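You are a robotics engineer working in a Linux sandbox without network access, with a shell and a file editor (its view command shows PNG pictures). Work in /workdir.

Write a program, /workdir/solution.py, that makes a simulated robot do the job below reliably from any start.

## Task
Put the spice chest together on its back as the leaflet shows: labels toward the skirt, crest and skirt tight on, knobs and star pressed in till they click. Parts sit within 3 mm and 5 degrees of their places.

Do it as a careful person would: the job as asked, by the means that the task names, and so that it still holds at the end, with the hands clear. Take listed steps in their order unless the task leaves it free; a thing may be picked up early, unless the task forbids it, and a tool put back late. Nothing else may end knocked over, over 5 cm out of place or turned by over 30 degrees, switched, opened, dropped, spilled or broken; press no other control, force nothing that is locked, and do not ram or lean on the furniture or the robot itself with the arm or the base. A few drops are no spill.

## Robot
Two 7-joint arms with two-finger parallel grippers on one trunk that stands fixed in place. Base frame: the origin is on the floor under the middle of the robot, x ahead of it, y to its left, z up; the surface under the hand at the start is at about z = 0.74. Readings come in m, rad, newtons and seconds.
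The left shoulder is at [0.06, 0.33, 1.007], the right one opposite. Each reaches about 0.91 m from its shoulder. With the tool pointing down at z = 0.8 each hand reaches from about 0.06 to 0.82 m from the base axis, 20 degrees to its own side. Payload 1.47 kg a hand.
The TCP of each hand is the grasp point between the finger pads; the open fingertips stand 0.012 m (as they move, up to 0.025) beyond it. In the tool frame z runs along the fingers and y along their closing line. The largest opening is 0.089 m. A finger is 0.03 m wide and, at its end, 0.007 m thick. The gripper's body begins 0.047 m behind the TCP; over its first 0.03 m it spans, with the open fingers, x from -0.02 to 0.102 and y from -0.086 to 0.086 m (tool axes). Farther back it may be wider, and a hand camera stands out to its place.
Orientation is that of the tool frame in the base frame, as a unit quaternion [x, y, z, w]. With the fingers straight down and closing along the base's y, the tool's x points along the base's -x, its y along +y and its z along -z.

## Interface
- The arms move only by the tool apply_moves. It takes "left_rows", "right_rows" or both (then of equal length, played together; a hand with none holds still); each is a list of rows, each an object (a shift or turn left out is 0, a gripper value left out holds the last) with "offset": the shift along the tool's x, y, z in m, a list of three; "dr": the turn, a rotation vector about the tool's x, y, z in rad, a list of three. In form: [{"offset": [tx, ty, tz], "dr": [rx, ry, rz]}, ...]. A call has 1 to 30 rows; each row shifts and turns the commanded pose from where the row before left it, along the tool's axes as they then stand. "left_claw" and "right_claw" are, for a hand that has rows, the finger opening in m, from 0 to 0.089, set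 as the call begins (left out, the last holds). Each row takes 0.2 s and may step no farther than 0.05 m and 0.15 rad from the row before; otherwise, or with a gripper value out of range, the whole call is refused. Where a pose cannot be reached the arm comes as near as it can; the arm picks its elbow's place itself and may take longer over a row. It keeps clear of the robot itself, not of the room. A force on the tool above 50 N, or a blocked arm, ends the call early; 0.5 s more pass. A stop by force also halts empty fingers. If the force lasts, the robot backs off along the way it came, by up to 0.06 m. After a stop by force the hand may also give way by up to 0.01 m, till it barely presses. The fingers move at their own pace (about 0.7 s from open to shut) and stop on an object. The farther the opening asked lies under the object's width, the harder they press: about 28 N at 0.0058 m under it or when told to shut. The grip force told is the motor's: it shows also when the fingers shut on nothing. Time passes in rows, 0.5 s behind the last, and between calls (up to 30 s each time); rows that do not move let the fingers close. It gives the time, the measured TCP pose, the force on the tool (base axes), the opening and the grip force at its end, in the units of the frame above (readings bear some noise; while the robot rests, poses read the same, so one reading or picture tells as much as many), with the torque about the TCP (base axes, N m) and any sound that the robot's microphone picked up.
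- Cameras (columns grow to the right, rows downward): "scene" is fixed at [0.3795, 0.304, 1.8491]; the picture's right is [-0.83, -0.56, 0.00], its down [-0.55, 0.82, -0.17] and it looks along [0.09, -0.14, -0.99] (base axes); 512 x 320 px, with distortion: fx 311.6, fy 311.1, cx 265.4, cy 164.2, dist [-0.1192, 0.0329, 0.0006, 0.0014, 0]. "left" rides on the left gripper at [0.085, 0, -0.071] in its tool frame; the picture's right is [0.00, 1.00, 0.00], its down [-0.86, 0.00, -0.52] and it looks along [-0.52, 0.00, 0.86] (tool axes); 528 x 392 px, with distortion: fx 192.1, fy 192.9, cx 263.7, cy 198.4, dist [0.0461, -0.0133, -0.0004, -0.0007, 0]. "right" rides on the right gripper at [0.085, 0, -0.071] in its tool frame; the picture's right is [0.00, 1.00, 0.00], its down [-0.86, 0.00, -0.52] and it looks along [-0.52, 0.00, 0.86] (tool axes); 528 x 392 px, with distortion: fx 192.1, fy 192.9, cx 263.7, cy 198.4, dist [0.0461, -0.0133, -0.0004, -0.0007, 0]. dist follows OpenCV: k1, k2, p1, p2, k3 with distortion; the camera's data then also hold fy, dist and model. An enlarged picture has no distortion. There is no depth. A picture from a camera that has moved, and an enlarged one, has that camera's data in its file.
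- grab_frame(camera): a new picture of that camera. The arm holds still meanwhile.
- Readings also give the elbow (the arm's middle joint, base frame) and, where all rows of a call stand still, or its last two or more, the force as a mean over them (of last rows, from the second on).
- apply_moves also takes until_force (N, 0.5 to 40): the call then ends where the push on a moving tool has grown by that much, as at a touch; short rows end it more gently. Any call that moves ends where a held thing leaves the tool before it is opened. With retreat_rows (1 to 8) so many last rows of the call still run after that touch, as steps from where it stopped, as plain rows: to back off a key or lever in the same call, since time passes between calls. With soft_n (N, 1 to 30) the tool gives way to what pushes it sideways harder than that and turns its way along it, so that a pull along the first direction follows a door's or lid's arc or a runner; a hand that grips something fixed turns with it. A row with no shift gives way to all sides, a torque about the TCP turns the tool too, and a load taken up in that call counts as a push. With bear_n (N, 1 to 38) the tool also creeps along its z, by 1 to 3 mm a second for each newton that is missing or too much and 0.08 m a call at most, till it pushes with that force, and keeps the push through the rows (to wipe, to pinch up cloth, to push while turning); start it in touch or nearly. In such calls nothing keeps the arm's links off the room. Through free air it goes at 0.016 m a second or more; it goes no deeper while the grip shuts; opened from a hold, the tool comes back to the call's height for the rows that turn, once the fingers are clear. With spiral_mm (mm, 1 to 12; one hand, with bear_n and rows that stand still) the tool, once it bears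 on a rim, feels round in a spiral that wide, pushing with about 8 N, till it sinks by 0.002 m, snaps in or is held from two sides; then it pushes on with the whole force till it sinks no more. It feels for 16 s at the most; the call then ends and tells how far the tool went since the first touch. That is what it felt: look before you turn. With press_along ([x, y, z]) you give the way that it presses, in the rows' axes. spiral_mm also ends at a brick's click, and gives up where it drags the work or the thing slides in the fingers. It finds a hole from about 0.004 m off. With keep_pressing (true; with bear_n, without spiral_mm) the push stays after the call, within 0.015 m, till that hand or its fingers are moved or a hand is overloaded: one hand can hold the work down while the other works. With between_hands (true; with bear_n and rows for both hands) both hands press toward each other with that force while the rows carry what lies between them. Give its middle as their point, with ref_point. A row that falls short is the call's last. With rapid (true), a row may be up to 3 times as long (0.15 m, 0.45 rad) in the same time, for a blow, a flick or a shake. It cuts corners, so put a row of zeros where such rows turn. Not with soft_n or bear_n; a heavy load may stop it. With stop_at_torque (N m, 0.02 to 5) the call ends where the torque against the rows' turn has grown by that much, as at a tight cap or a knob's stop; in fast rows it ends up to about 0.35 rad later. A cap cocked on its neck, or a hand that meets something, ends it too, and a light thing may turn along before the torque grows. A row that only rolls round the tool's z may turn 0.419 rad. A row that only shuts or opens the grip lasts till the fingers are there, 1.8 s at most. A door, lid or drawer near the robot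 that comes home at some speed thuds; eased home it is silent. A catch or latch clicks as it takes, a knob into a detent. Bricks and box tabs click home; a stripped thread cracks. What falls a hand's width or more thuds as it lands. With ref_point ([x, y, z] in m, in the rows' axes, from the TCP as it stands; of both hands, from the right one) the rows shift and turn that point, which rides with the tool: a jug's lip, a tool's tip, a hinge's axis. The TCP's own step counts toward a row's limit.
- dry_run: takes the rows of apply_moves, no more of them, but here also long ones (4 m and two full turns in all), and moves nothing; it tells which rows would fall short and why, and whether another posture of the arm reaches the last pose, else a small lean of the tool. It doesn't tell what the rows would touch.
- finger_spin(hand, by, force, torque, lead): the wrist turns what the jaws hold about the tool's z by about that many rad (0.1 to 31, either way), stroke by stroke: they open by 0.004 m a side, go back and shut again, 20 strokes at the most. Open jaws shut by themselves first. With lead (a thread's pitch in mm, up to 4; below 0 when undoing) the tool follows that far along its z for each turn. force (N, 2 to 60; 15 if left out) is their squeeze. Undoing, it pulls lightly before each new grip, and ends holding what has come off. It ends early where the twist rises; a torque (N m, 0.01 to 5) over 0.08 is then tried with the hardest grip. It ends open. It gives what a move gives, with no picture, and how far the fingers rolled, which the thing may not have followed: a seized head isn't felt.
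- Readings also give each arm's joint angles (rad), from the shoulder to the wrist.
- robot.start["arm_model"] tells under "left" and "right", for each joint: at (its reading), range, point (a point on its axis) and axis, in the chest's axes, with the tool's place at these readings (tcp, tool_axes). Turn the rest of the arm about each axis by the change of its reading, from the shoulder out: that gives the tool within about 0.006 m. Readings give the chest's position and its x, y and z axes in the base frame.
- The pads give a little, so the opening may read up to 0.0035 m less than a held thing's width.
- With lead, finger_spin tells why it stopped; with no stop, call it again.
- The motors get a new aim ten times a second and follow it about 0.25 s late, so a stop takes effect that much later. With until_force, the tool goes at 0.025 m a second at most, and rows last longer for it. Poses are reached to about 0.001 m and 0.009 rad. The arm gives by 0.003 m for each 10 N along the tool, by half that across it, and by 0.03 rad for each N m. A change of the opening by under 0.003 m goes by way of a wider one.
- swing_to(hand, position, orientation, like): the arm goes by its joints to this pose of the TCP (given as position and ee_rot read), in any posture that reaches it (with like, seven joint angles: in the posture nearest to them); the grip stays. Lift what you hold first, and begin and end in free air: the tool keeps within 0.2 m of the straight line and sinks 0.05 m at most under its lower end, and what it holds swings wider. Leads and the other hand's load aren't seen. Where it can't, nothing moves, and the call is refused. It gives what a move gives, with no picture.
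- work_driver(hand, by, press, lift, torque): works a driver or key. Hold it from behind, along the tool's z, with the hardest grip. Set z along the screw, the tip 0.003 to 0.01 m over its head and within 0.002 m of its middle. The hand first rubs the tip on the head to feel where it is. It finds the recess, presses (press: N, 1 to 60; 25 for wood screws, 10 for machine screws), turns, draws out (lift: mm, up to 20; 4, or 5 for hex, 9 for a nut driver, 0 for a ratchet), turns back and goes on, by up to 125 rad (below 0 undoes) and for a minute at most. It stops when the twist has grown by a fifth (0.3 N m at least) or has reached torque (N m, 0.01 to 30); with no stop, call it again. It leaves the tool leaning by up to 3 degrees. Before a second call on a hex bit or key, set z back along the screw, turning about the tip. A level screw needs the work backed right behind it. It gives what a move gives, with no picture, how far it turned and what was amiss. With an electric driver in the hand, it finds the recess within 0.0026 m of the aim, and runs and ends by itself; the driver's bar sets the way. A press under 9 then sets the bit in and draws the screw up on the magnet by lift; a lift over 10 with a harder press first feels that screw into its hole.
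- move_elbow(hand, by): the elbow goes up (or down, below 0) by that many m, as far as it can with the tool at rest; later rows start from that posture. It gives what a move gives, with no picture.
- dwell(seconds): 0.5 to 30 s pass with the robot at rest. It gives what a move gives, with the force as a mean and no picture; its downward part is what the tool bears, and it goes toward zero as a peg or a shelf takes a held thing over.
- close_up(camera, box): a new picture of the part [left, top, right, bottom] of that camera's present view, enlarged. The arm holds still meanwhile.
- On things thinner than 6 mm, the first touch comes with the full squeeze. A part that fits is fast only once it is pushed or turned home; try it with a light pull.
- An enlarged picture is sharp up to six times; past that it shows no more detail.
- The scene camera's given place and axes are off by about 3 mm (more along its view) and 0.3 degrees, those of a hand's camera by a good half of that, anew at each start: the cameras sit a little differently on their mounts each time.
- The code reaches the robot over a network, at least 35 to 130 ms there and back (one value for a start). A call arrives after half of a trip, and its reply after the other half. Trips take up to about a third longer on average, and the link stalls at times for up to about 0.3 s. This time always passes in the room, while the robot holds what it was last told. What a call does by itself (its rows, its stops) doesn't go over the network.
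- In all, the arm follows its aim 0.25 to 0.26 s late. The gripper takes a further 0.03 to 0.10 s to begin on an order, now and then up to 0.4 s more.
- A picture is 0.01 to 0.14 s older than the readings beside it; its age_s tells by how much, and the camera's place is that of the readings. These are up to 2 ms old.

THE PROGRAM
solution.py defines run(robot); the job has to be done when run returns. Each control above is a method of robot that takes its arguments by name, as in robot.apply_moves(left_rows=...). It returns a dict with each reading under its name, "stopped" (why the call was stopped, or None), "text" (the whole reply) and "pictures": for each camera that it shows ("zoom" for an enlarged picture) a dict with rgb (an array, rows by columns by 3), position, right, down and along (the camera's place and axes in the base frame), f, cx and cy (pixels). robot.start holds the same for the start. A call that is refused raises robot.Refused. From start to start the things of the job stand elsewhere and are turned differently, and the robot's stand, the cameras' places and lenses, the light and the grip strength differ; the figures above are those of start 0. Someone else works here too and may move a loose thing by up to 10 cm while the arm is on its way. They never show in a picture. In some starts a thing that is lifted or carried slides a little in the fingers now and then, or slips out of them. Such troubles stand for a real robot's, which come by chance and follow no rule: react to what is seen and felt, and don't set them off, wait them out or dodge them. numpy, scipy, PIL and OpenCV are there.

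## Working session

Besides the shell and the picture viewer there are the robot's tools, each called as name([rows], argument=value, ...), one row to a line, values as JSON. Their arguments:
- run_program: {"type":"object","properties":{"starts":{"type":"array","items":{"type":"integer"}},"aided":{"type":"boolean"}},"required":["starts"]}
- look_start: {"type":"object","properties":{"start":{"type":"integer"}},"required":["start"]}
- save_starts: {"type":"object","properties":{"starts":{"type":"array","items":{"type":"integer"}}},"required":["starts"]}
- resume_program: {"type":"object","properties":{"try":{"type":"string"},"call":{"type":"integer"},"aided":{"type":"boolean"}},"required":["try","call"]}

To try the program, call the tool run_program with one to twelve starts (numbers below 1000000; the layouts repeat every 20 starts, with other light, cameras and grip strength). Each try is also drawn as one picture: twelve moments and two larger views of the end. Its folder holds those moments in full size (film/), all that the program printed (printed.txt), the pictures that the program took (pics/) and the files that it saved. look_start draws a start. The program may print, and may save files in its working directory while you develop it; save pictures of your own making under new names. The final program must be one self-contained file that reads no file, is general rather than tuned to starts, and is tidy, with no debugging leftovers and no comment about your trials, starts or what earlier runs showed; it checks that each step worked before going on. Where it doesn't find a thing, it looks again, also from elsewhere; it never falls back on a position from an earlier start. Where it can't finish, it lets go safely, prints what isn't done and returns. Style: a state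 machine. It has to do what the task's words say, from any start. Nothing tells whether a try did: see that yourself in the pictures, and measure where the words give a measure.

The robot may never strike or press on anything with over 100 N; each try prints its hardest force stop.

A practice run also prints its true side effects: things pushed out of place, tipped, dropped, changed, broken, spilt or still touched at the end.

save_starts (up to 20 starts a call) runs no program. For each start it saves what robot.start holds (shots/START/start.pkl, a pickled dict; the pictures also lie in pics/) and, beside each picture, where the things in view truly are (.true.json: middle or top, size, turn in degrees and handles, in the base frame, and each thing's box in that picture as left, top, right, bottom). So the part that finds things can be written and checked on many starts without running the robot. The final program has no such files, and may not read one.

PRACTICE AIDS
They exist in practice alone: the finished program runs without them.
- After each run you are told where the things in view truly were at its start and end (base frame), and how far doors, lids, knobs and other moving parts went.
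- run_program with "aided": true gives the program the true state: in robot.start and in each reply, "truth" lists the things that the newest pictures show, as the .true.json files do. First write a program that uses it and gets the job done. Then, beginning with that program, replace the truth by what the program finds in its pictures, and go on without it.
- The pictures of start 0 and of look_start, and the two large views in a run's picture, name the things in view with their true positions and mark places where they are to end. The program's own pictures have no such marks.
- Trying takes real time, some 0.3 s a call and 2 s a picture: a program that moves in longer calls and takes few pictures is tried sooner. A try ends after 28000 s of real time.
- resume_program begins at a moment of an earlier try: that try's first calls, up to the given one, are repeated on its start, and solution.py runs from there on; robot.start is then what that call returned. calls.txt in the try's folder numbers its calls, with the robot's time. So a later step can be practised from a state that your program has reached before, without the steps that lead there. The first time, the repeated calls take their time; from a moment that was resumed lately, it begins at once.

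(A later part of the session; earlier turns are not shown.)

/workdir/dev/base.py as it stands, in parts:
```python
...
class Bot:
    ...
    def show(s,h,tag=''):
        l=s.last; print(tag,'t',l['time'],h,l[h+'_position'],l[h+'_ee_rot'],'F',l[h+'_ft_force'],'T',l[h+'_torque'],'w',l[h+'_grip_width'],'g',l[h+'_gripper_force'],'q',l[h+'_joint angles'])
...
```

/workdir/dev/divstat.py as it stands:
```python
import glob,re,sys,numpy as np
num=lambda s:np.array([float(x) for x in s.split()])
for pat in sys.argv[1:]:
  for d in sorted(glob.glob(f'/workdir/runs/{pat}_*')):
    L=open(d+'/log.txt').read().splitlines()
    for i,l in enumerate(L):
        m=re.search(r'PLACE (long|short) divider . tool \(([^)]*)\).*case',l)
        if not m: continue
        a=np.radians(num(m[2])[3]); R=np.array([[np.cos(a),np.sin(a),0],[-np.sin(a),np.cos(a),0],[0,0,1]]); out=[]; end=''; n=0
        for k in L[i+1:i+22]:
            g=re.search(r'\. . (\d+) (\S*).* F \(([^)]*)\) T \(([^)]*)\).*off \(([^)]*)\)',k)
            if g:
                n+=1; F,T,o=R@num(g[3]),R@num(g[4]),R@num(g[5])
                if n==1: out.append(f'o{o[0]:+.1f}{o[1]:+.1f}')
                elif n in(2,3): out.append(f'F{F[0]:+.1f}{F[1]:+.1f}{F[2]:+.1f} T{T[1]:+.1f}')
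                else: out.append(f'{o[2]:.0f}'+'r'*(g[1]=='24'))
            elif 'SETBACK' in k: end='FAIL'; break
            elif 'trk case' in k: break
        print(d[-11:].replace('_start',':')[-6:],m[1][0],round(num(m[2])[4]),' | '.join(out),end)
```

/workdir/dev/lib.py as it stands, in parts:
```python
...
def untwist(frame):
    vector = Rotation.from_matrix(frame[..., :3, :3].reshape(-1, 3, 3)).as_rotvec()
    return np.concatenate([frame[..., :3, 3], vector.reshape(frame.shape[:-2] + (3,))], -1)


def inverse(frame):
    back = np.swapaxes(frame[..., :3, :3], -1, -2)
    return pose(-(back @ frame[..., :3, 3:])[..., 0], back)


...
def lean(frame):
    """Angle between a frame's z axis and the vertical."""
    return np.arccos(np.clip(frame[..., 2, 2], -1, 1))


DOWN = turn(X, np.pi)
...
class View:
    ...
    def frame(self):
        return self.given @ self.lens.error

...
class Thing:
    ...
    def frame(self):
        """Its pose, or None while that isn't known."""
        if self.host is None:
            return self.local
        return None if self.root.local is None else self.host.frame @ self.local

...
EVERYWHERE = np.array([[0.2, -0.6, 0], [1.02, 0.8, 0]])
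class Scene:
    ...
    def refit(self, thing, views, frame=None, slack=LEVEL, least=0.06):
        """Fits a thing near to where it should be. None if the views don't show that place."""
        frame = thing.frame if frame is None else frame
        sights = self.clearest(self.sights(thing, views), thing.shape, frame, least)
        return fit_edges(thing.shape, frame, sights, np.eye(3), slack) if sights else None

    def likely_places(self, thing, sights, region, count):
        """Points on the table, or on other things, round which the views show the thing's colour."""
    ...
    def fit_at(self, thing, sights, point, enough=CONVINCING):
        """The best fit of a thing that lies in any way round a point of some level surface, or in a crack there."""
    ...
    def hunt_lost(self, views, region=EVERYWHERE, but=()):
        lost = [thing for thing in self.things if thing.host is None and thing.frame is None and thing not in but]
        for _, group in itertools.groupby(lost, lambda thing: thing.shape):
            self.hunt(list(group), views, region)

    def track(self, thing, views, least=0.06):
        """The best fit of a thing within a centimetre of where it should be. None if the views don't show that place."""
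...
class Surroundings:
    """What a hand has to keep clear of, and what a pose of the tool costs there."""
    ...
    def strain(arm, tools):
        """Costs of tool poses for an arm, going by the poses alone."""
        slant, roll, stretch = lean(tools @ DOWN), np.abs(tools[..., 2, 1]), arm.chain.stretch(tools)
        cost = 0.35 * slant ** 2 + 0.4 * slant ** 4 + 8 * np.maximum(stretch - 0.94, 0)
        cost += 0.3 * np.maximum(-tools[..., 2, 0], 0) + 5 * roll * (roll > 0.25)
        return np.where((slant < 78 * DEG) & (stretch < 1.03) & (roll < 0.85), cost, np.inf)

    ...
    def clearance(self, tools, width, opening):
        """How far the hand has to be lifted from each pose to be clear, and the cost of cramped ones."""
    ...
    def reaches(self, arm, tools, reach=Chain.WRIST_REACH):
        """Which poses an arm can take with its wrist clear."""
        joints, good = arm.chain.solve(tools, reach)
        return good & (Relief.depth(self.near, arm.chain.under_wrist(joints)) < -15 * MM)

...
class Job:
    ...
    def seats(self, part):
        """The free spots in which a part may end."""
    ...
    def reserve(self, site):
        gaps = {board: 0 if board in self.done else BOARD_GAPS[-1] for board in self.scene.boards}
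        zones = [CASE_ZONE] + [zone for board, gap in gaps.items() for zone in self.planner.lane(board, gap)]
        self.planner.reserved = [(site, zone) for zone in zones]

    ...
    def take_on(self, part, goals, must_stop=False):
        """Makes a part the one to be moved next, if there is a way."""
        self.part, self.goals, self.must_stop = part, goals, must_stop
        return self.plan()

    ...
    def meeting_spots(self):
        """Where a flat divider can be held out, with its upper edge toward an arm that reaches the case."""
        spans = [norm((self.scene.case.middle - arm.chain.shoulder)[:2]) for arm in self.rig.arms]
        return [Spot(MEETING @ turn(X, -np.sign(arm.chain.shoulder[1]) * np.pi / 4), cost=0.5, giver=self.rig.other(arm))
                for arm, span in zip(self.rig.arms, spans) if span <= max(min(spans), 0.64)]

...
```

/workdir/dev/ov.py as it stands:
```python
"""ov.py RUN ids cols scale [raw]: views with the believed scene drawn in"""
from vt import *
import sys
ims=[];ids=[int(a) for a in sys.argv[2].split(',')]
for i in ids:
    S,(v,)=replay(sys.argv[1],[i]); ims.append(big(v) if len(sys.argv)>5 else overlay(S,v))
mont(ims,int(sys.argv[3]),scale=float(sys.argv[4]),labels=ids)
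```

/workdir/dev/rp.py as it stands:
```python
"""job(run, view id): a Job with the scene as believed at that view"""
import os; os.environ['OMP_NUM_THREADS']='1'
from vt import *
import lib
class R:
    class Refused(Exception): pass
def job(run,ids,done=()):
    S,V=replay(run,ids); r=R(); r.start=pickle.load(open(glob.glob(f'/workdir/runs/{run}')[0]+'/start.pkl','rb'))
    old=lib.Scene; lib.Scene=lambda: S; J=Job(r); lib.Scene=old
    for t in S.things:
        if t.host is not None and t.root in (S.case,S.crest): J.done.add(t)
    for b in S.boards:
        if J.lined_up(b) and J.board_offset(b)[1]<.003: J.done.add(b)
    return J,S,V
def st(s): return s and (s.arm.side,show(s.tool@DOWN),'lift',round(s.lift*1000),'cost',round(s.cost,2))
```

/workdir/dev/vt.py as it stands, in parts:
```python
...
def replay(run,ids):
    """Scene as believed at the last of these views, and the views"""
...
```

```bash
cd /workdir && cat dev/lg.sh; sed -i "s/r'\\\\. . (\\\\d+) /r'\\\\. apply . (\\\\d+) /" dev/divstat.py && grep -n "g=re" dev/divstat.py; python dev/divstat.py 019 022 | awk '$2=="l"' ; python dev/divstat.py 019 022 | awk '$2=="s"' | awk -F'|' 'NF>4 || /FAIL/'
```

```text
#!/bin/bash
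# lg.sh RUN from,to
sed -n "$2p" /workdir/runs/$1/log.txt | sed 's/stopped in row \([0-9]*\) ([a-z]* hand): the force on the tool changed by as much/STOP\1/; s/     */ /g; s/\. apply/./; s/-0\.0/0/g; s/0\.0\([ )]\)/0\1/g' | cut -c1-${3:-150}
11:            g=re.search(r'\. apply . (\d+) (\S*).* F \(([^)]*)\) T \(([^)]*)\).*off \(([^)]*)\)',k)
019:16 l 15 o+0.2+0.2 | F-0.3-0.2-0.3 T-0.2 | F-0.5-0.6-1.4 T+0.2 | -0 
019:17 l 0 o-0.8+0.2 | F-0.2-1.7+0.3 T-0.0 | F+0.4-0.1-0.5 T-0.3 | 0 
019:18 l 15 o-0.5-1.3 | F-0.4-0.2+2.4 T-1.3 | F-3.9-1.4+4.6 T-4.0 FAIL
019:18 l 15 o-0.2+0.5 | F-0.1-0.0-1.0 T-0.4 | F-0.7-0.9+0.2 T-0.8 | 42 | 40r | 36 | 35r | 35 | 35r | 35 FAIL
019:18 l 15 o-1.1+0.3 | F+0.8-1.8+0.4 T+0.4 | F+0.5+0.5-0.7 T-0.0 | 40 | 40r | 40 | 40r | 40 | 40r | 40 FAIL
019:18 l 15 o+0.1-1.0 | F-0.4+0.8-0.7 T+0.1 | F-0.0-0.7+2.0 T-1.0 | 44 | 44r | 44 | 44r | 44 | 44r | 44 FAIL
019:19 l 0 o-0.1-0.3 | F+0.2-0.7-0.7 T-0.0 | F-0.3-0.3-0.5 T+0.0 | 0 
019:21 l 15 o+0.2+1.0 | F+0.4+0.8+0.8 T+0.4 | F+0.8-1.3+0.2 T+0.6 | 0 
019:22 l 0 o+0.9+1.5 | F-0.5-1.6+0.2 T+0.6 | F-0.6+0.4+0.0 T+0.5 | -1 
019:24 l 0 o+1.1-0.5 | F+0.5-0.8+0.0 T-0.1 | F+0.7+1.0-0.4 T-0.3 | 1 
019:25 l 15 o+0.0+0.0 | F+0.4+0.6-0.8 T-0.1 | F-0.2+0.5-0.2 T-0.5 | 1 
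019:27 l 0 o+0.4-0.6 | F+0.4-1.4-0.2 T-0.2 | F-0.4+0.3-0.7 T-0.3 | 1 
019:28 l 0 o+0.4-0.4 | F+0.5-1.5+0.1 T-0.1 | F+0.7-0.6+0.2 T+0.3 | 5 
019:30 l 0 o-0.4+0.3 | F+0.0-2.1+0.0 T+0.4 | F+0.9-0.1-0.2 T+0.1 | 1 
022:42 l 0 o-0.4+0.6 | F-0.8-0.5+0.5 T+0.4 | F-0.7-0.3+0.5 T-0.1 | 1 
022:43 l 15 o+0.3+0.1 | F+0.1-1.2+0.0 T+0.2 | F-0.2-0.8-0.1 T-0.0 | 2 
022:45 l 15 o+0.3-1.6 | F+1.8+1.7+2.2 T+0.9 | F+2.4+1.4+3.7 T+1.6 FAIL
022:45 l 16 o+0.8-1.1 | F+1.5-0.1+3.9 T+2.5 | F+1.1-0.6+0.7 T+0.1 | 44 | 42r | 28 | 26r | 23 | 23r | 23 FAIL
022:45 l 16 o-0.1-0.0 | F+1.6+2.1+3.9 T+2.4 | F+1.1-0.5+1.6 T+2.4 FAIL
022:45 l 17 o+0.8-1.7 | F+0.0-0.1+2.9 T+2.3 | F+0.8+0.3+0.9 T+0.9 | 49 | 46r | -0 
022:46 l 0 o+0.8-0.1 | F-1.0-1.5+0.1 T+0.1 | F+0.8-1.5-0.3 T+0.2 | 1 
022:47 l 0 o+0.9+1.2 | F+1.1+0.5-1.4 T-0.6 | F+0.2+1.3-1.1 T-0.2 | 1 
022:49 l 15 o+0.6-0.2 | F-0.1-0.4-0.4 T+0.0 | F-0.7+1.0+0.0 T+0.0 | -0 
022:50 l 0 o-0.3+0.1 | F+0.5-0.6-0.8 T-0.3 | F+0.2+0.0-1.0 T-0.1 | -2 
022:51 l 15 o+0.4+0.9 | F-0.4-0.4+0.3 T+0.3 | F-0.1-0.2-1.4 T-0.1 | 1 
022:52 l 0 o+0.0+0.3 | F-0.3-1.9+0.2 T+0.1 | F-0.8-0.8+0.8 T-0.2 | 1 
022:53 l 0 o+0.2+0.2 | F+0.7+2.0+0.5 T-0.7 | F-0.3-0.8-0.4 T-0.2 | 0 
022:55 l 15 o+0.4-0.4 | F+0.1-1.2-0.3 T+0.4 | F-0.2-0.0+0.0 T+0.2 | -0 
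022:49 s 0 o-0.2+0.8 | F-1.1-1.1+10.2 T+0.8 | F+0.4+0.1+1.0 T-0.2 | 62 | 62r | 62 | 62r | 62 | 62r | 62 FAIL
022:49 s 1 o-0.3+0.6 | F+0.3-2.5+1.7 T-0.2 | F+0.2-1.1+0.1 T+0.0 | 55 | 54r | 48 | 47r | 47 | 46r | 46 FAIL
```

```bash
cd /workdir && dev/lg.sh 022_start40 22,34 170; dev/lg.sh 022_start45 110,116 170; dev/lg.sh 022_start45 132,138 170; echo; dev/lg.sh 022_start50 40,46 170;  dev/lg.sh 022_start50 62,116 150 | grep -v "RECOVER\|SEARCH\|APPROACH"; cd dev; ls ../runs/022_start40 | tail -1;  ls ../runs/022_start45 | tail -1
```

```text
[  91 c49] HOOK drop at (674.1 443.8 840 90.2 0.2)
[  91 c49] SETBACK long divider : hook
[  91 c49] RECOVER long divider
[  92 c50] SETBACK long divider : it has slipped out of the fingers
[  92 c50] SEARCH long divider
[  97 c54] found long divider (721.4 448.9 743.1 75.7 90)
[  97 c54] fit long divider v 17 BAD 0.40 -0.88 (0.1 0.1 -0.4 0 0 -0.3)
[  97 c54] SETBACK long divider : there is no way to move it
[  97 c54] SEARCH long divider
[ 103 c59] found long divider (721.2 448.9 742.8 75.8 90)
[ 103 c59] fit long divider v 19 BAD 0.56 -0.84 (0 0 0.7 -0.2 0.3 -0.5)
[ 103 c59] SETBACK long divider : there is no way to move it
[ 103 c59] SEARCH long divider
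[ 264 c143] SETBACK short divider : hook
[ 264 c143] RECOVER short divider
[ 266 c144] SETBACK short divider : it has slipped out of the fingers
[ 266 c144] SEARCH short divider
[ 271 c148] found short divider (652.1 473.6 754.7 -89.2 103.1)
[ 271 c148] fit short divider v 43 BAD 0.32 -0.39 (-0.2 0.2 -1.2 -0.3 0.2 0.3)
[ 271 c148] fit short divider v 43 UNSEEN
[ 298 c165] trk case v 48 ok 0.80 0.76 (-0.1 -0.5 -0.1 0 0 0.3)
[ 298 c165] fit short divider v 48 ok 0.84 0.94 (0.4 0 0.8 0 -0.3 -0.1)
[ 298 c165] SETBACK short divider : there is no way to move it
[ 298 c165] SEARCH short divider
[ 306 c169] found short divider (652.6 473.7 753.8 -89.1 101.7)
[ 306 c169] fit short divider v 50 BAD 0.36 -0.62 (0 -0.1 -1.8 0.1 0 0)
[ 306 c169] SETBACK short divider : there is no way to move it

[ 118 c65] SETBACK short divider : the left arm was stopped: stopped in row 2 (left hand): the held thing left the tool; the commanded pose is now the measured one
[ 118 c65] RECOVER short divider
[ 119 c66] SETBACK short divider : it has slipped out of the fingers
[ 119 c66] SEARCH short divider
[ 124 c70] found short divider (544.5 530.2 741.5 -97.9 66.7)
[ 124 c70] fit short divider v 22 BAD 0.43 -0.69 (-0.2 0.1 2.9 0 0.3 -0.5)
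[ 124 c70] fit short divider v 22 BAD 0.40 -0.66 (0.1 0.1 2.8 -0.1 -0.1 0.1)
[ 152 c88] trk case v 27 ok 0.85 0.68 (0.2 -0.9 0.2 0 0 0.1)
[ 152 c88] fit short divider v 27 ok 0.87 0.94 (0.3 0 0.1 0.1 -0.4 -0.1)
[ 157 c91] trk crest v 28 ok 0.79 0.93 (-0.3 1.0 0.4 0 0 0)
[ 157 c91] GRIP crest l tool (461.3 383.7 767.8 -98.0 0) lift 0.00 open 46.20 cost 2.74 table 
[ 159 c92] . l 8   F (-0.3 0.7 -0.8) T (-0.4 -0.2 0.4) w 46.10 off (-0.5 -0.1 0.2)
[ 161 c93] . l 1   F (0.2 -0.5 0.1) T (0.1 0 0.1) w 32.20 off (-0.5 -0.2 0.5)
[ 162 c94] CARRY crest
[ 167 c98] hand crest v 29 ok 0.86 0.92 (-0.3 0.4 0.4 0.1 0 0) lean 0.06
[ 167 c98] PLACE crest l tool (639.0 668.1 767.2 -135.0 0.1) lift 0.00 open 46.20 cost 1.54 table 
[ 170 c99] . l 7 STOP7  F (0.2 0.1 1.2) T (-0.5 0.3 0.1) w 32.20 off (0.2 -0.4 1.0)
[ 172 c102] trk case v 30 UNSEEN
[ 172 c102] trk crest v 30 ok 0.84 0.94 (-0.1 -0.4 0.2 0 0 0.2)
[ 172 c102] SETBACK short divider : there is no way to move it
[ 177 c106] found short divider (547.5 530.7 742.8 -93.7 90)
[ 177 c106] fit short divider v 32 UNSEEN
[ 182 c109] trk short divider v 33 ok 0.92 0.93 (0.7 -0.3 -0.6 0 0.1 0)
[ 182 c109] GRIP short divider l tool (508.9 485.1 762.6 76.4 0) lift 0.00 open 78.85 cost 2.46 table 
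[ 184 c110] . l 7   F (0.5 0.2 0.4) T (-0.2 0.1 -0.4) w 78.60 off (0.3 0 -0.4)
[ 186 c111] . l 1   F (-5.9 1.1 15.1) T (-0.3 1.8 0) w 0.00 off (1.3 2.5 7.6)
[ 188 c112] SETBACK short divider : the fingers did not close on it
[ 195 c117] trk short divider v 35 ok 0.89 0.86 (-6.1 0.2 -1.7 0 3.8 0)
[ 195 c117] found short divider (550.1 536.0 742.6 -89.8 90)
[ 195 c117] fit short divider v 35 BAD 0.30 -0.28 (-0.1 0 -0.7 0 0.3 -0.4)
[ 198 c119] trk short divider v 36 ok 0.91 0.94 (0.3 0.2 -0.4 0 0 0)
[ 198 c119] GRIP short divider l tool (506.0 580.6 763.0 -69.9 0) lift 0.00 open 86.71 cost 2.66 table 
[ 200 c120] . l 6   F (-0.8 -0.9 -0.2) T (-0.1 0 -0.1) w 86.50 off (-0.2 -0.4 -0.3)
[ 201 c121] . l 1   F (-7.0 -2.4 14.8) T (-1.3 1.8 -0.2) w 0.00 off (0.7 0.7 7.3)
[ 203 c122] SETBACK short divider : the fingers did not close on it
[ 209 c127] trk short divider v 38 ok 0.91 0.86 (-1.2 0.1 -1.9 0 -0.3 0)
[ 209 c127] fit short divider v 38 BAD 0.42 -0.37 (-0.1 0 -1.2 0 0.1 -0.2)
[ 212 c130] trk short divider v 39 ok 0.88 0.93 (1.5 -0.1 -1.2 0 0 0)
[ 212 c130] GRIP short divider l tool (509.4 580.4 763.0 109.9 0) lift 0.00 open 86.71 cost 2.66 table 
[ 215 c131] . l 7   F (0.3 -0.8 0.8) T (-0.1 0.1 0.5) w 87.00 off (0.4 -0.2 0.3)
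[ 217 c132] . l 1   F (-3.4 -1.3 12.6) T (-0.7 0.5 0) w 0.00 off (1.6 0.7 7.3)
[ 219 c133] SETBACK short divider : the fingers did not close on it
[ 227 c138] trk short divider v 41 ok 0.90 0.84 (-0.4 0.2 4.8 0 0.1 0)
[ 227 c138] found short divider (548.9 535.7 743.0 -90.1 90)
[ 227 c138] fit short divider v 41 UNSEEN
[ 230 c141] trk short divider v 42 BAD 0.18 -0.95 (-2.4 0 -0.2 0 0 0)
[ 230 c141] SETBACK short divider : it is not where it was
[ 230 c141] STOP short divider
[ 235 c143] cpu 34.56 wall 392.98
v025.pkl
v056.pkl
```

```bash
cd /workdir && dev/lg.sh 022_start51 132,156 150; echo; dev/lg.sh 022_start53 105,142 150 | grep -v "cpu\|SURVEY"; cd dev; python - <<'EOF'
from rp import *
J,S,V=job('022_start40',[18,19]); t=S.long
S,V2=replay('022_start40',[16,17]); 
J,S,V=job('022_start40',[16,17]); t=S.long; t.handled=True; S.hunt_lost(V); print(show(t.frame))
J.reserve(S.case.frame); print(J.take_on(t,J.seats(t)))
sur=Surroundings(S,[t])
for g in t.kind.grips[6:]:
  for tw in t.kind.twins:
    T=(t.frame@tw@g.tool)[None]
    if lean(T@DOWN)<1: print(show(T[0]@DOWN),sur.clearance(T,g.width,g.width+.015),sur.strain(J.rig.left,T),sur.reaches(J.rig.left,T))
print([(s.giver.side) for s in J.meeting_spots()])
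EOF
```

```text
[ 283 c168] HOOK drop at (644.5 329.0 839.1 37.3 0.2)
[ 283 c168] SETBACK green drawer : hook
[ 283 c168] RECOVER green drawer
[ 284 c169] SETBACK green drawer : it has slipped out of the fingers
[ 284 c169] SEARCH green drawer
[ 289 c173] trk case v 47 BAD 0.50 0.25 (0 -0.8 0 0 0 0.1)
[ 289 c173] trk skirt v 47 BAD 0.48 0.54 (0.5 1.0 -0.1 0 0 0)
[ 289 c173] trk knob v 47 BAD 0.46 0.80 (-0.2 -0.9 0 0 0 -0.3)
[ 289 c173] found case None
[ 289 c173] found green drawer None
[ 289 c173] found skirt None
[ 289 c173] found knob None
[ 289 c173] cpu search 9.48
[ 289 c173] SURVEY green drawer
[ 337 c197] found case None
[ 337 c197] found green drawer None
[ 337 c197] found skirt None
[ 337 c197] found knob (515.5 210.2 740.1 11.5 0)
[ 337 c197] cpu survey 28.35
[ 337 c197] SETBACK None : the case or the long divider is not to be seen
[ 337 c197] SURVEY None
[ 406 c225] found case None
[ 406 c225] found green drawer None
[ 406 c225] found skirt None
[ 406 c225] cpu survey 22.69

[ 248 c143] HOOK drop at (468.6 388.4 812.1 171.1 0.1)
[ 248 c143] SETBACK crest : hook
[ 248 c143] RECOVER crest
[ 249 c144] SETBACK crest : it has slipped out of the fingers
[ 249 c144] SEARCH crest
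[ 255 c149] found crest None
[ 296 c172] found crest None
[ 296 c172] SETBACK crest : it is not to be seen
[ 344 c196] found crest None
[ 344 c196] SETBACK crest : it is not to be seen
[ 393 c220] found crest None
[ 393 c220] SETBACK crest : it is not to be seen
[ 449 c244] found crest (442.1 370.4 795.3 169.1 89.1)
[ 449 c244] APPROACH blue drawer
[ 466 c248] trk blue drawer v 86 ok 0.84 0.89 (0.6 0.3 0.2 0 0 -0.1)
[ 466 c248] GRIP blue drawer l tool (410.6 410.8 812.9 89.5 0) lift 0.00 open 65.00 cost 1.08 table 
[ 469 c249] . l 9   F (-0.4 0.4 1.0) T (-0.2 0.2 -0.1) w 64.80 off (0.1 -0.4 -0.2)
[ 470 c250] . l 1   F (-0.5 -0.1 -0.6) T (0.2 0.1 -0.2) w 50.10 off (0.4 -0.5 0.3)
[ 472 c251] CARRY blue drawer
[ 478 c255] hand blue drawer v 87 ok 0.84 0.82 (-0.4 0.3 0.1 -0.1 0.4 0.1) lean 0.49
[ 478 c255] PLACE blue drawer l tool (709.5 369.6 812.9 89.9 0.4) lift 0.00 open 65.00 cost 1.08 table 
[ 481 c256] . l 7 STOP7  F (0 -0.2 0.8) T (-0.1 -0.1 0) w 50.10 off (0.1 0.4 0.7)
[ 483 c259] trk blue drawer v 88 ok 0.69 0.83 (0.3 -0.3 -0.1 0 0 0.1)
[ 483 c259] SETBACK crest : there is no way to move it
[ 483 c259] SEARCH crest
[ 491 c263] found crest None
[ 539 c286] found crest None
[ 539 c286] SETBACK crest : it is not to be seen
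[721.4, 448.9, 743.1, 75.7, 90.0]
False
[726.8, 356.8, 763.3, 75.7, 0.0] (array([0.]), array([0.])) [1.10855103e-11] [ True]
[726.8, 356.8, 763.3, -104.3, 0.0] (array([0.]), array([0.])) [1.60920123e-06] [ True]
[731.3, 374.2, 763.3, 75.7, 0.0] (array([0.]), array([0.])) [1.10855103e-11] [ True]
[731.3, 374.2, 763.3, -104.3, 0.0] (array([0.]), array([0.])) [1.60920123e-06] [ True]
[735.7, 391.6, 763.3, 75.7, 0.0] (array([0.]), array([0.])) [0.03432983] [ True]
[735.7, 391.6, 763.3, -104.3, 0.0] (array([0.]), array([0.])) [0.03433144] [ True]
[761.4, 492.4, 763.3, 75.7, 0.0] (array([0.02195968]), array([2.92632025])) [0.5532392] [False]
[761.4, 492.4, 763.3, -104.3, 0.0] (array([0.02195968]), array([0.])) [0.55324081] [False]
[765.8, 509.9, 763.3, 75.7, 0.0] (array([0.0119604]), array([2.92032354])) [0.658976] [False]
[765.8, 509.9, 763.3, -104.3, 0.0] (array([0.0119604]), array([0.12])) [0.65897761] [False]
[770.2, 527.3, 763.3, 75.7, 0.0] (array([0.]), array([2.80032064])) [inf] [False]
[770.2, 527.3, 763.3, -104.3, 0.0] (array([0.]), array([1.88832544])) [inf] [False]
['right']
```

```bash
cd /workdir/dev && python ov.py 022_start51 46,47 2 1.3 && cp /tmp/a.png /tmp/b.png && python - <<'EOF'
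from rp import *
S,V=replay('022_start51',[46,47])
for v in V:
    for t in S.case,S.skirt,S.crest:
        f=S.track(t,[v]); print(v.id,t.name,f and (round(f.outline,2),round(f.colour,2),(untwist(inverse(t.frame)@f.frame)*1000).round(1)))
F=S.case.frame
S,V=replay('022_start51',range(48,59)); t=S.case
f=S.refit(t,V,F); print('survey refit',f.outline,f.colour)
sights=S.sights(t,V)
for p in S.likely_places(t,sights,EVERYWHERE,4):
    a=S.fit_at(t,sights,p); print((p*1000).round(),show(a.frame),round(a.outline,2),round(a.colour,2))
print([ (untwist(v.lens.error)*1000).round(1) for v in (V[0],V[-1])])
EOF
```

```text
46 case (np.float64(0.51), np.float64(0.12), array([ 0.4, -0.7,  0.2, -0. ,  0. ,  1.1]))
46 skirt None
46 crest (np.float64(0.85), np.float64(0.76), array([-0.5, -2. ,  0. ,  0. ,  0. ,  4.2]))
47 case (np.float64(0.5), np.float64(0.33), array([-0.1, -0.9, -0.2,  0. ,  0. , -0.6]))
47 skirt None
47 crest (np.float64(0.84), np.float64(0.89), array([-0.4, -1.4,  0.1,  0. ,  0. ,  3. ]))
survey refit 0.528470965827212 0.3506652721075589
[572. 264. 740.] [619.6, 313.9, 739.8, -164.5, 0.0] 0.53 0.5
[584. 792. 740.] [572.3, 862.6, 740.0, -124.7, 0.0] 0.36 -0.25
[872. 132. 740.] [945.3, 215.1, 740.0, -146.3, 0.0] 0.39 -0.24
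[656.   0. 809.] [623.8, 39.3, 808.6, 53.7, 0.0] 0.22 -0.61
[array([ 1.2, -0.9,  0.6, -2.5,  1.2, -2.8]), array([ 0.7,  0.3,  0.1,  1.6,  1.7, -0.4])]
```

View /tmp/b.png

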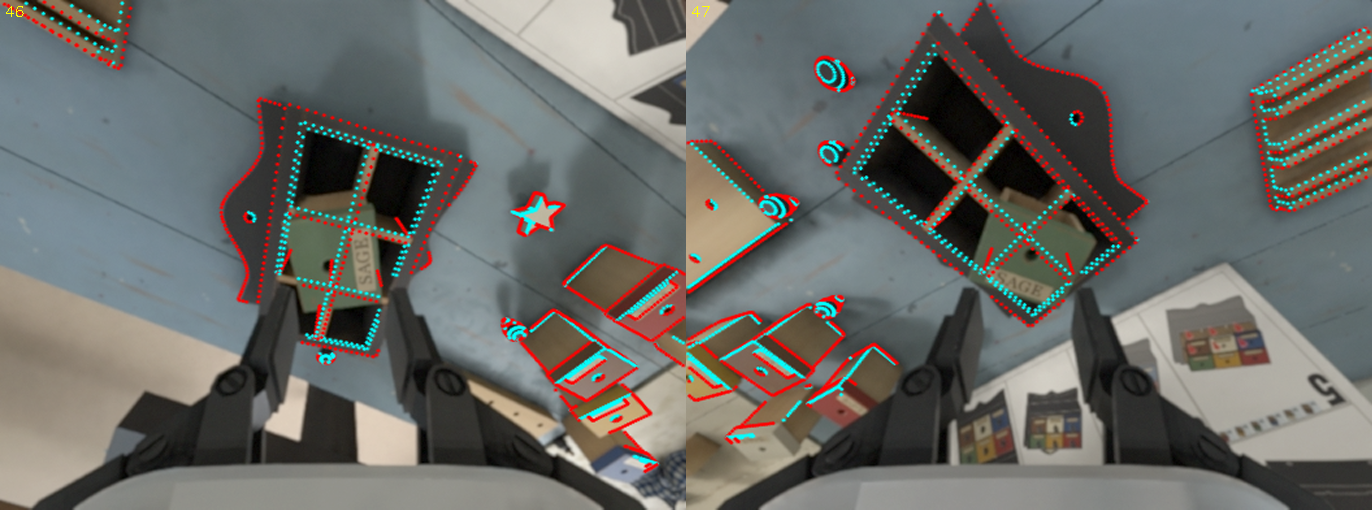

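```bash
cd /workdir && dev/lg.sh 022_start49 39,208 135 | grep -v "cpu\|RECOVER\|SEARCH\|APPROACH\|CARRY\| \. [lr] \|trk case.* ok\|trk rack.* ok" | cut -c12-
```

```text
HOOK drop at (639.0 270.1 839.6 89.8 0.3)
SETBACK short divider : hook
SETBACK short divider : it has slipped out of the fingers
found short divider (586.4 235.9 773.1 117.4 17.0)
fit short divider v 22 BAD 0.37 03 (0.1 0.4 0.6 0.2 0.1 -0.3)
fit short divider v 22 BAD 0.38 -0.15 (0 0.1 -1.2 0 -0.2 0)
trk short divider v 23 ok 0.65 0.84 (-0.3 -0.1 -0.1 0 0 0)
now short divider (575.7 250.1 760.8 116.3 90)
SETBACK short divider : there is no way to move it as it lies
fit short divider v 24 ok 0.84 0.67 (-0.2 0 0 0 0 -0.1)
GRIP short divider l tool (709.4 485.5 807.7 -90.1 0) lift 0.00 open 21.00 cost 0.23 table 
hand short divider v 25 ok 0.90 0.71 (-0.2 -0.2 -1.0 0.1 -0.1 -0.1) lean 0.22
PLACE short divider l tool (635.9 246.5 805.4 -89.8 0.1) lift 21.55 open 13.00 cost 0.22 case GOAL
fit case v 27 ok 0.74 0.57 (-0.2 0.2 0.1 0 0 0.1)
SETBACK short divider : it does not go in
 trk short divider v 29 BAD 0.41 0.21 (-6.1 0 -1.8 0 2.2 0)
 found short divider None
 SURVEY short divider
 loaded swing (-0.7 0.1 0.6 0 0.2 0 -0.2) (0 0)
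 loaded swing (0.6 0 -0.5 0 -0.1 0 0.1) (0 0)
 found short divider None
 LEVEL short divider
 hand short divider v 37 ok 0.86 0.57 (-0.7 -0.5 -0.1 0.3 0 -0.3) lean 0.64
 PLACE short divider l tool (572.6 247.3 819.0 90.8 0.7) lift 8.46 open 13.00 cost 0.09 case GOAL
 fit case v 39 ok 0.70 0.36 (2.0 1.1 0 0 0 -0.9)
 SETBACK short divider : it does not go in
 trk case v 41 BAD 0.38 -0.16 (-0.7 -7.2 0 0 0 -0.8)
 trk star v 41 BAD 0.61 0.19 (0.2 0.2 0 0 0 0.1)
 found case None
 found short divider None
 found star None
 SURVEY short divider
 loaded swing (0.6 0 -0.5 0 -0.1 0 0.1) (0 0)
 loaded swing (0.7 0 -0.6 0 -0.1 0 0.1) (0 0)
 found case (604.4 207.8 739.1 -171.5 0.2)
 found short divider None
 found star (461.2 179.0 740.1 33.7 0)
 LEVEL short divider
 loaded swing (0.6 0 -0.6 0 0 0 0) (0 0)
 SETBACK short divider : it is no longer held as it was
 SETBACK short divider : it has slipped out of the fingers
 trk star v 50 BAD 0.24 -0.76 (-2.2 0.8 -0.1 0 0 -2.6)
 found short divider None
 found short divider (498.2 204.6 747.6 -76.3 77.1)
 found star None
 fit short divider v 50 BAD 0.36 07 (0.1 0.8 -0.7 0.9 -0.1 0.5)
 fit short divider v 50 BAD 0.51 -0.96 (0.1 0.4 -0.9 0 -0.2 -0.1)
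 SURVEY short divider
 found short divider (568.9 672.5 743.0 90.1 90)
 found star None
 fit short divider v 61 BAD 0.41 -0.11 (0.4 -0.8 -0.6 -0.8 -0.1 0.6)
 fit short divider v 61 BAD 0.52 -0.91 (0.2 -0.6 -0.2 -0.2 -0.3 0)
 GRIP case l tool (595.2 264.4 794.4 8.5 0.2) lift 0.00 open 29.80 cost 0.00 table 
 hand case v 63 ok 0.81 0.45 (0.3 -0.5 -0.6 0.3 0 0.1) lean 0.60
 PLACE case l tool (605.4 320.4 795.4 14.9 0.3) lift 0.00 open 21.80 cost 0.00 table GOAL
 now case (620.9 263.4 739.8 -165.1 0)
 trk short divider v 65 ok 0.63 0.94 (0.5 -7.2 2.5 0 -0.8 -0.2)
 now short divider (495.7 205.0 747.9 -77.3 86.1)
 GRIP short divider r tool (472.0 151.3 770.4 92.7 3.9) lift 0.00 open 78.85 cost 1.03 table 
 SETBACK short divider : the fingers did not close on it
 trk short divider v 67 BAD 0.35 0.46 (-1.3 -0.1 1.0 -0.1 -7.2 -0.5)
 found short divider (504.8 207.6 740.3 96.3 66.2)
 found star None
 fit short divider v 67 BAD 0.44 -0.30 (0.2 -0.5 -0.5 -0.6 0 -0.1)
 fit short divider v 67 BAD 0.53 -0.94 (0.3 -0.1 -0.4 0.3 0 0)
 trk short divider v 68 BAD 0.44 0.77 (1.0 -0.2 0.8 0 -0.1 0)
 SETBACK short divider : it is not where it was
 found short divider None
 found star None
 fit short divider v 70 UNSEEN
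 fit short divider v 70 BAD 0.36 -0.48 (0.1 -0.1 2.4 0.3 -0.3 -0.5)
 SURVEY short divider
 found short divider (645.4 231.9 788.2 -77.0 88.4)
 found star None
 fit short divider v 81 BAD 0.45 0.02 (0.4 0.1 0 0.8 0.4 0.9)
 fit short divider v 81 BAD 0.43 -0.91 (0.3 -0.3 -2.4 0 0.1 1.4)
 trk short divider v 82 ok 0.60 0.53 (-0.3 -0.4 -1.0 -0.2 0.2 0)
 GRIP short divider l tool (671.8 233.5 829.8 -77.3 52.8) lift 0.00 open 71.00 cost 2.55 table 
 hand short divider v 83 ok 0.77 0.92 (0.4 -0.5 -0.8 0.3 0.4 0.2) lean 90.11
 PLACE short divider l tool (570.5 73.8 764.1 -90.4 0.3) lift 0.00 open 71.00 cost 1.97 table 
 trk short divider v 84 ok 0.73 0.87 (-1.5 -0.2 0.4 0 -0.1 0)
 now short divider (598.4 108.3 742.9 -90.1 90)
 trk short divider v 85 BAD 0.54 0.40 (-3.6 -0.3 4.4 0 0.5 0)
 now short divider (609.0 111.9 742.5 -89.9 90)
 GRIP short divider r tool (581.1 75.8 762.7 90.1 0) lift 0.00 open 71.00 cost 0.50 table 
 SETBACK short divider : the fingers did not close on it
 trk short divider v 87 BAD 0.30 0.06 (-12.5 0 1.3 0 0.5 0)
 found short divider (633.1 124.0 742.9 -90.3 90)
 found star None
 fit short divider v 87 BAD 0.49 -0.84 (0.1 -0.4 -1.4 -0.1 -0.1 0.1)
 fit short divider v 87 BAD 0.61 -0.86 (0.2 -0.2 -1.1 0.1 -0.3 1.1)
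 trk short divider v 88 ok 0.92 0.90 (0 -0.8 -0.6 0 0 0)
 SETBACK short divider : there is no way to move it as it lies
 STOP short divider
```

```bash
cd /workdir/dev && python ov.py 022_start49 84,85,23 3 0.9 && python - <<'EOF'
from rp import *
for i in (84,85,87):
    S,(v,)=replay('022_start49',[i]); print(i,[(t['centre'],t['yaw'],t.get('tilt')) for t in v.truth if 'short' in t['name']])
EOF
```

```text
84 [([0.571, 0.108, 0.743], 90.0, 90), ([0.479, 0.205, 0.753], 96.0, 68)]
85 [([0.586, 0.114, 0.743], 90.0, 90), ([0.479, 0.205, 0.753], 96.0, 68)]
87 [([0.605, 0.124, 0.743], 90.0, 90), ([0.479, 0.205, 0.753], 96.0, 68)]
```

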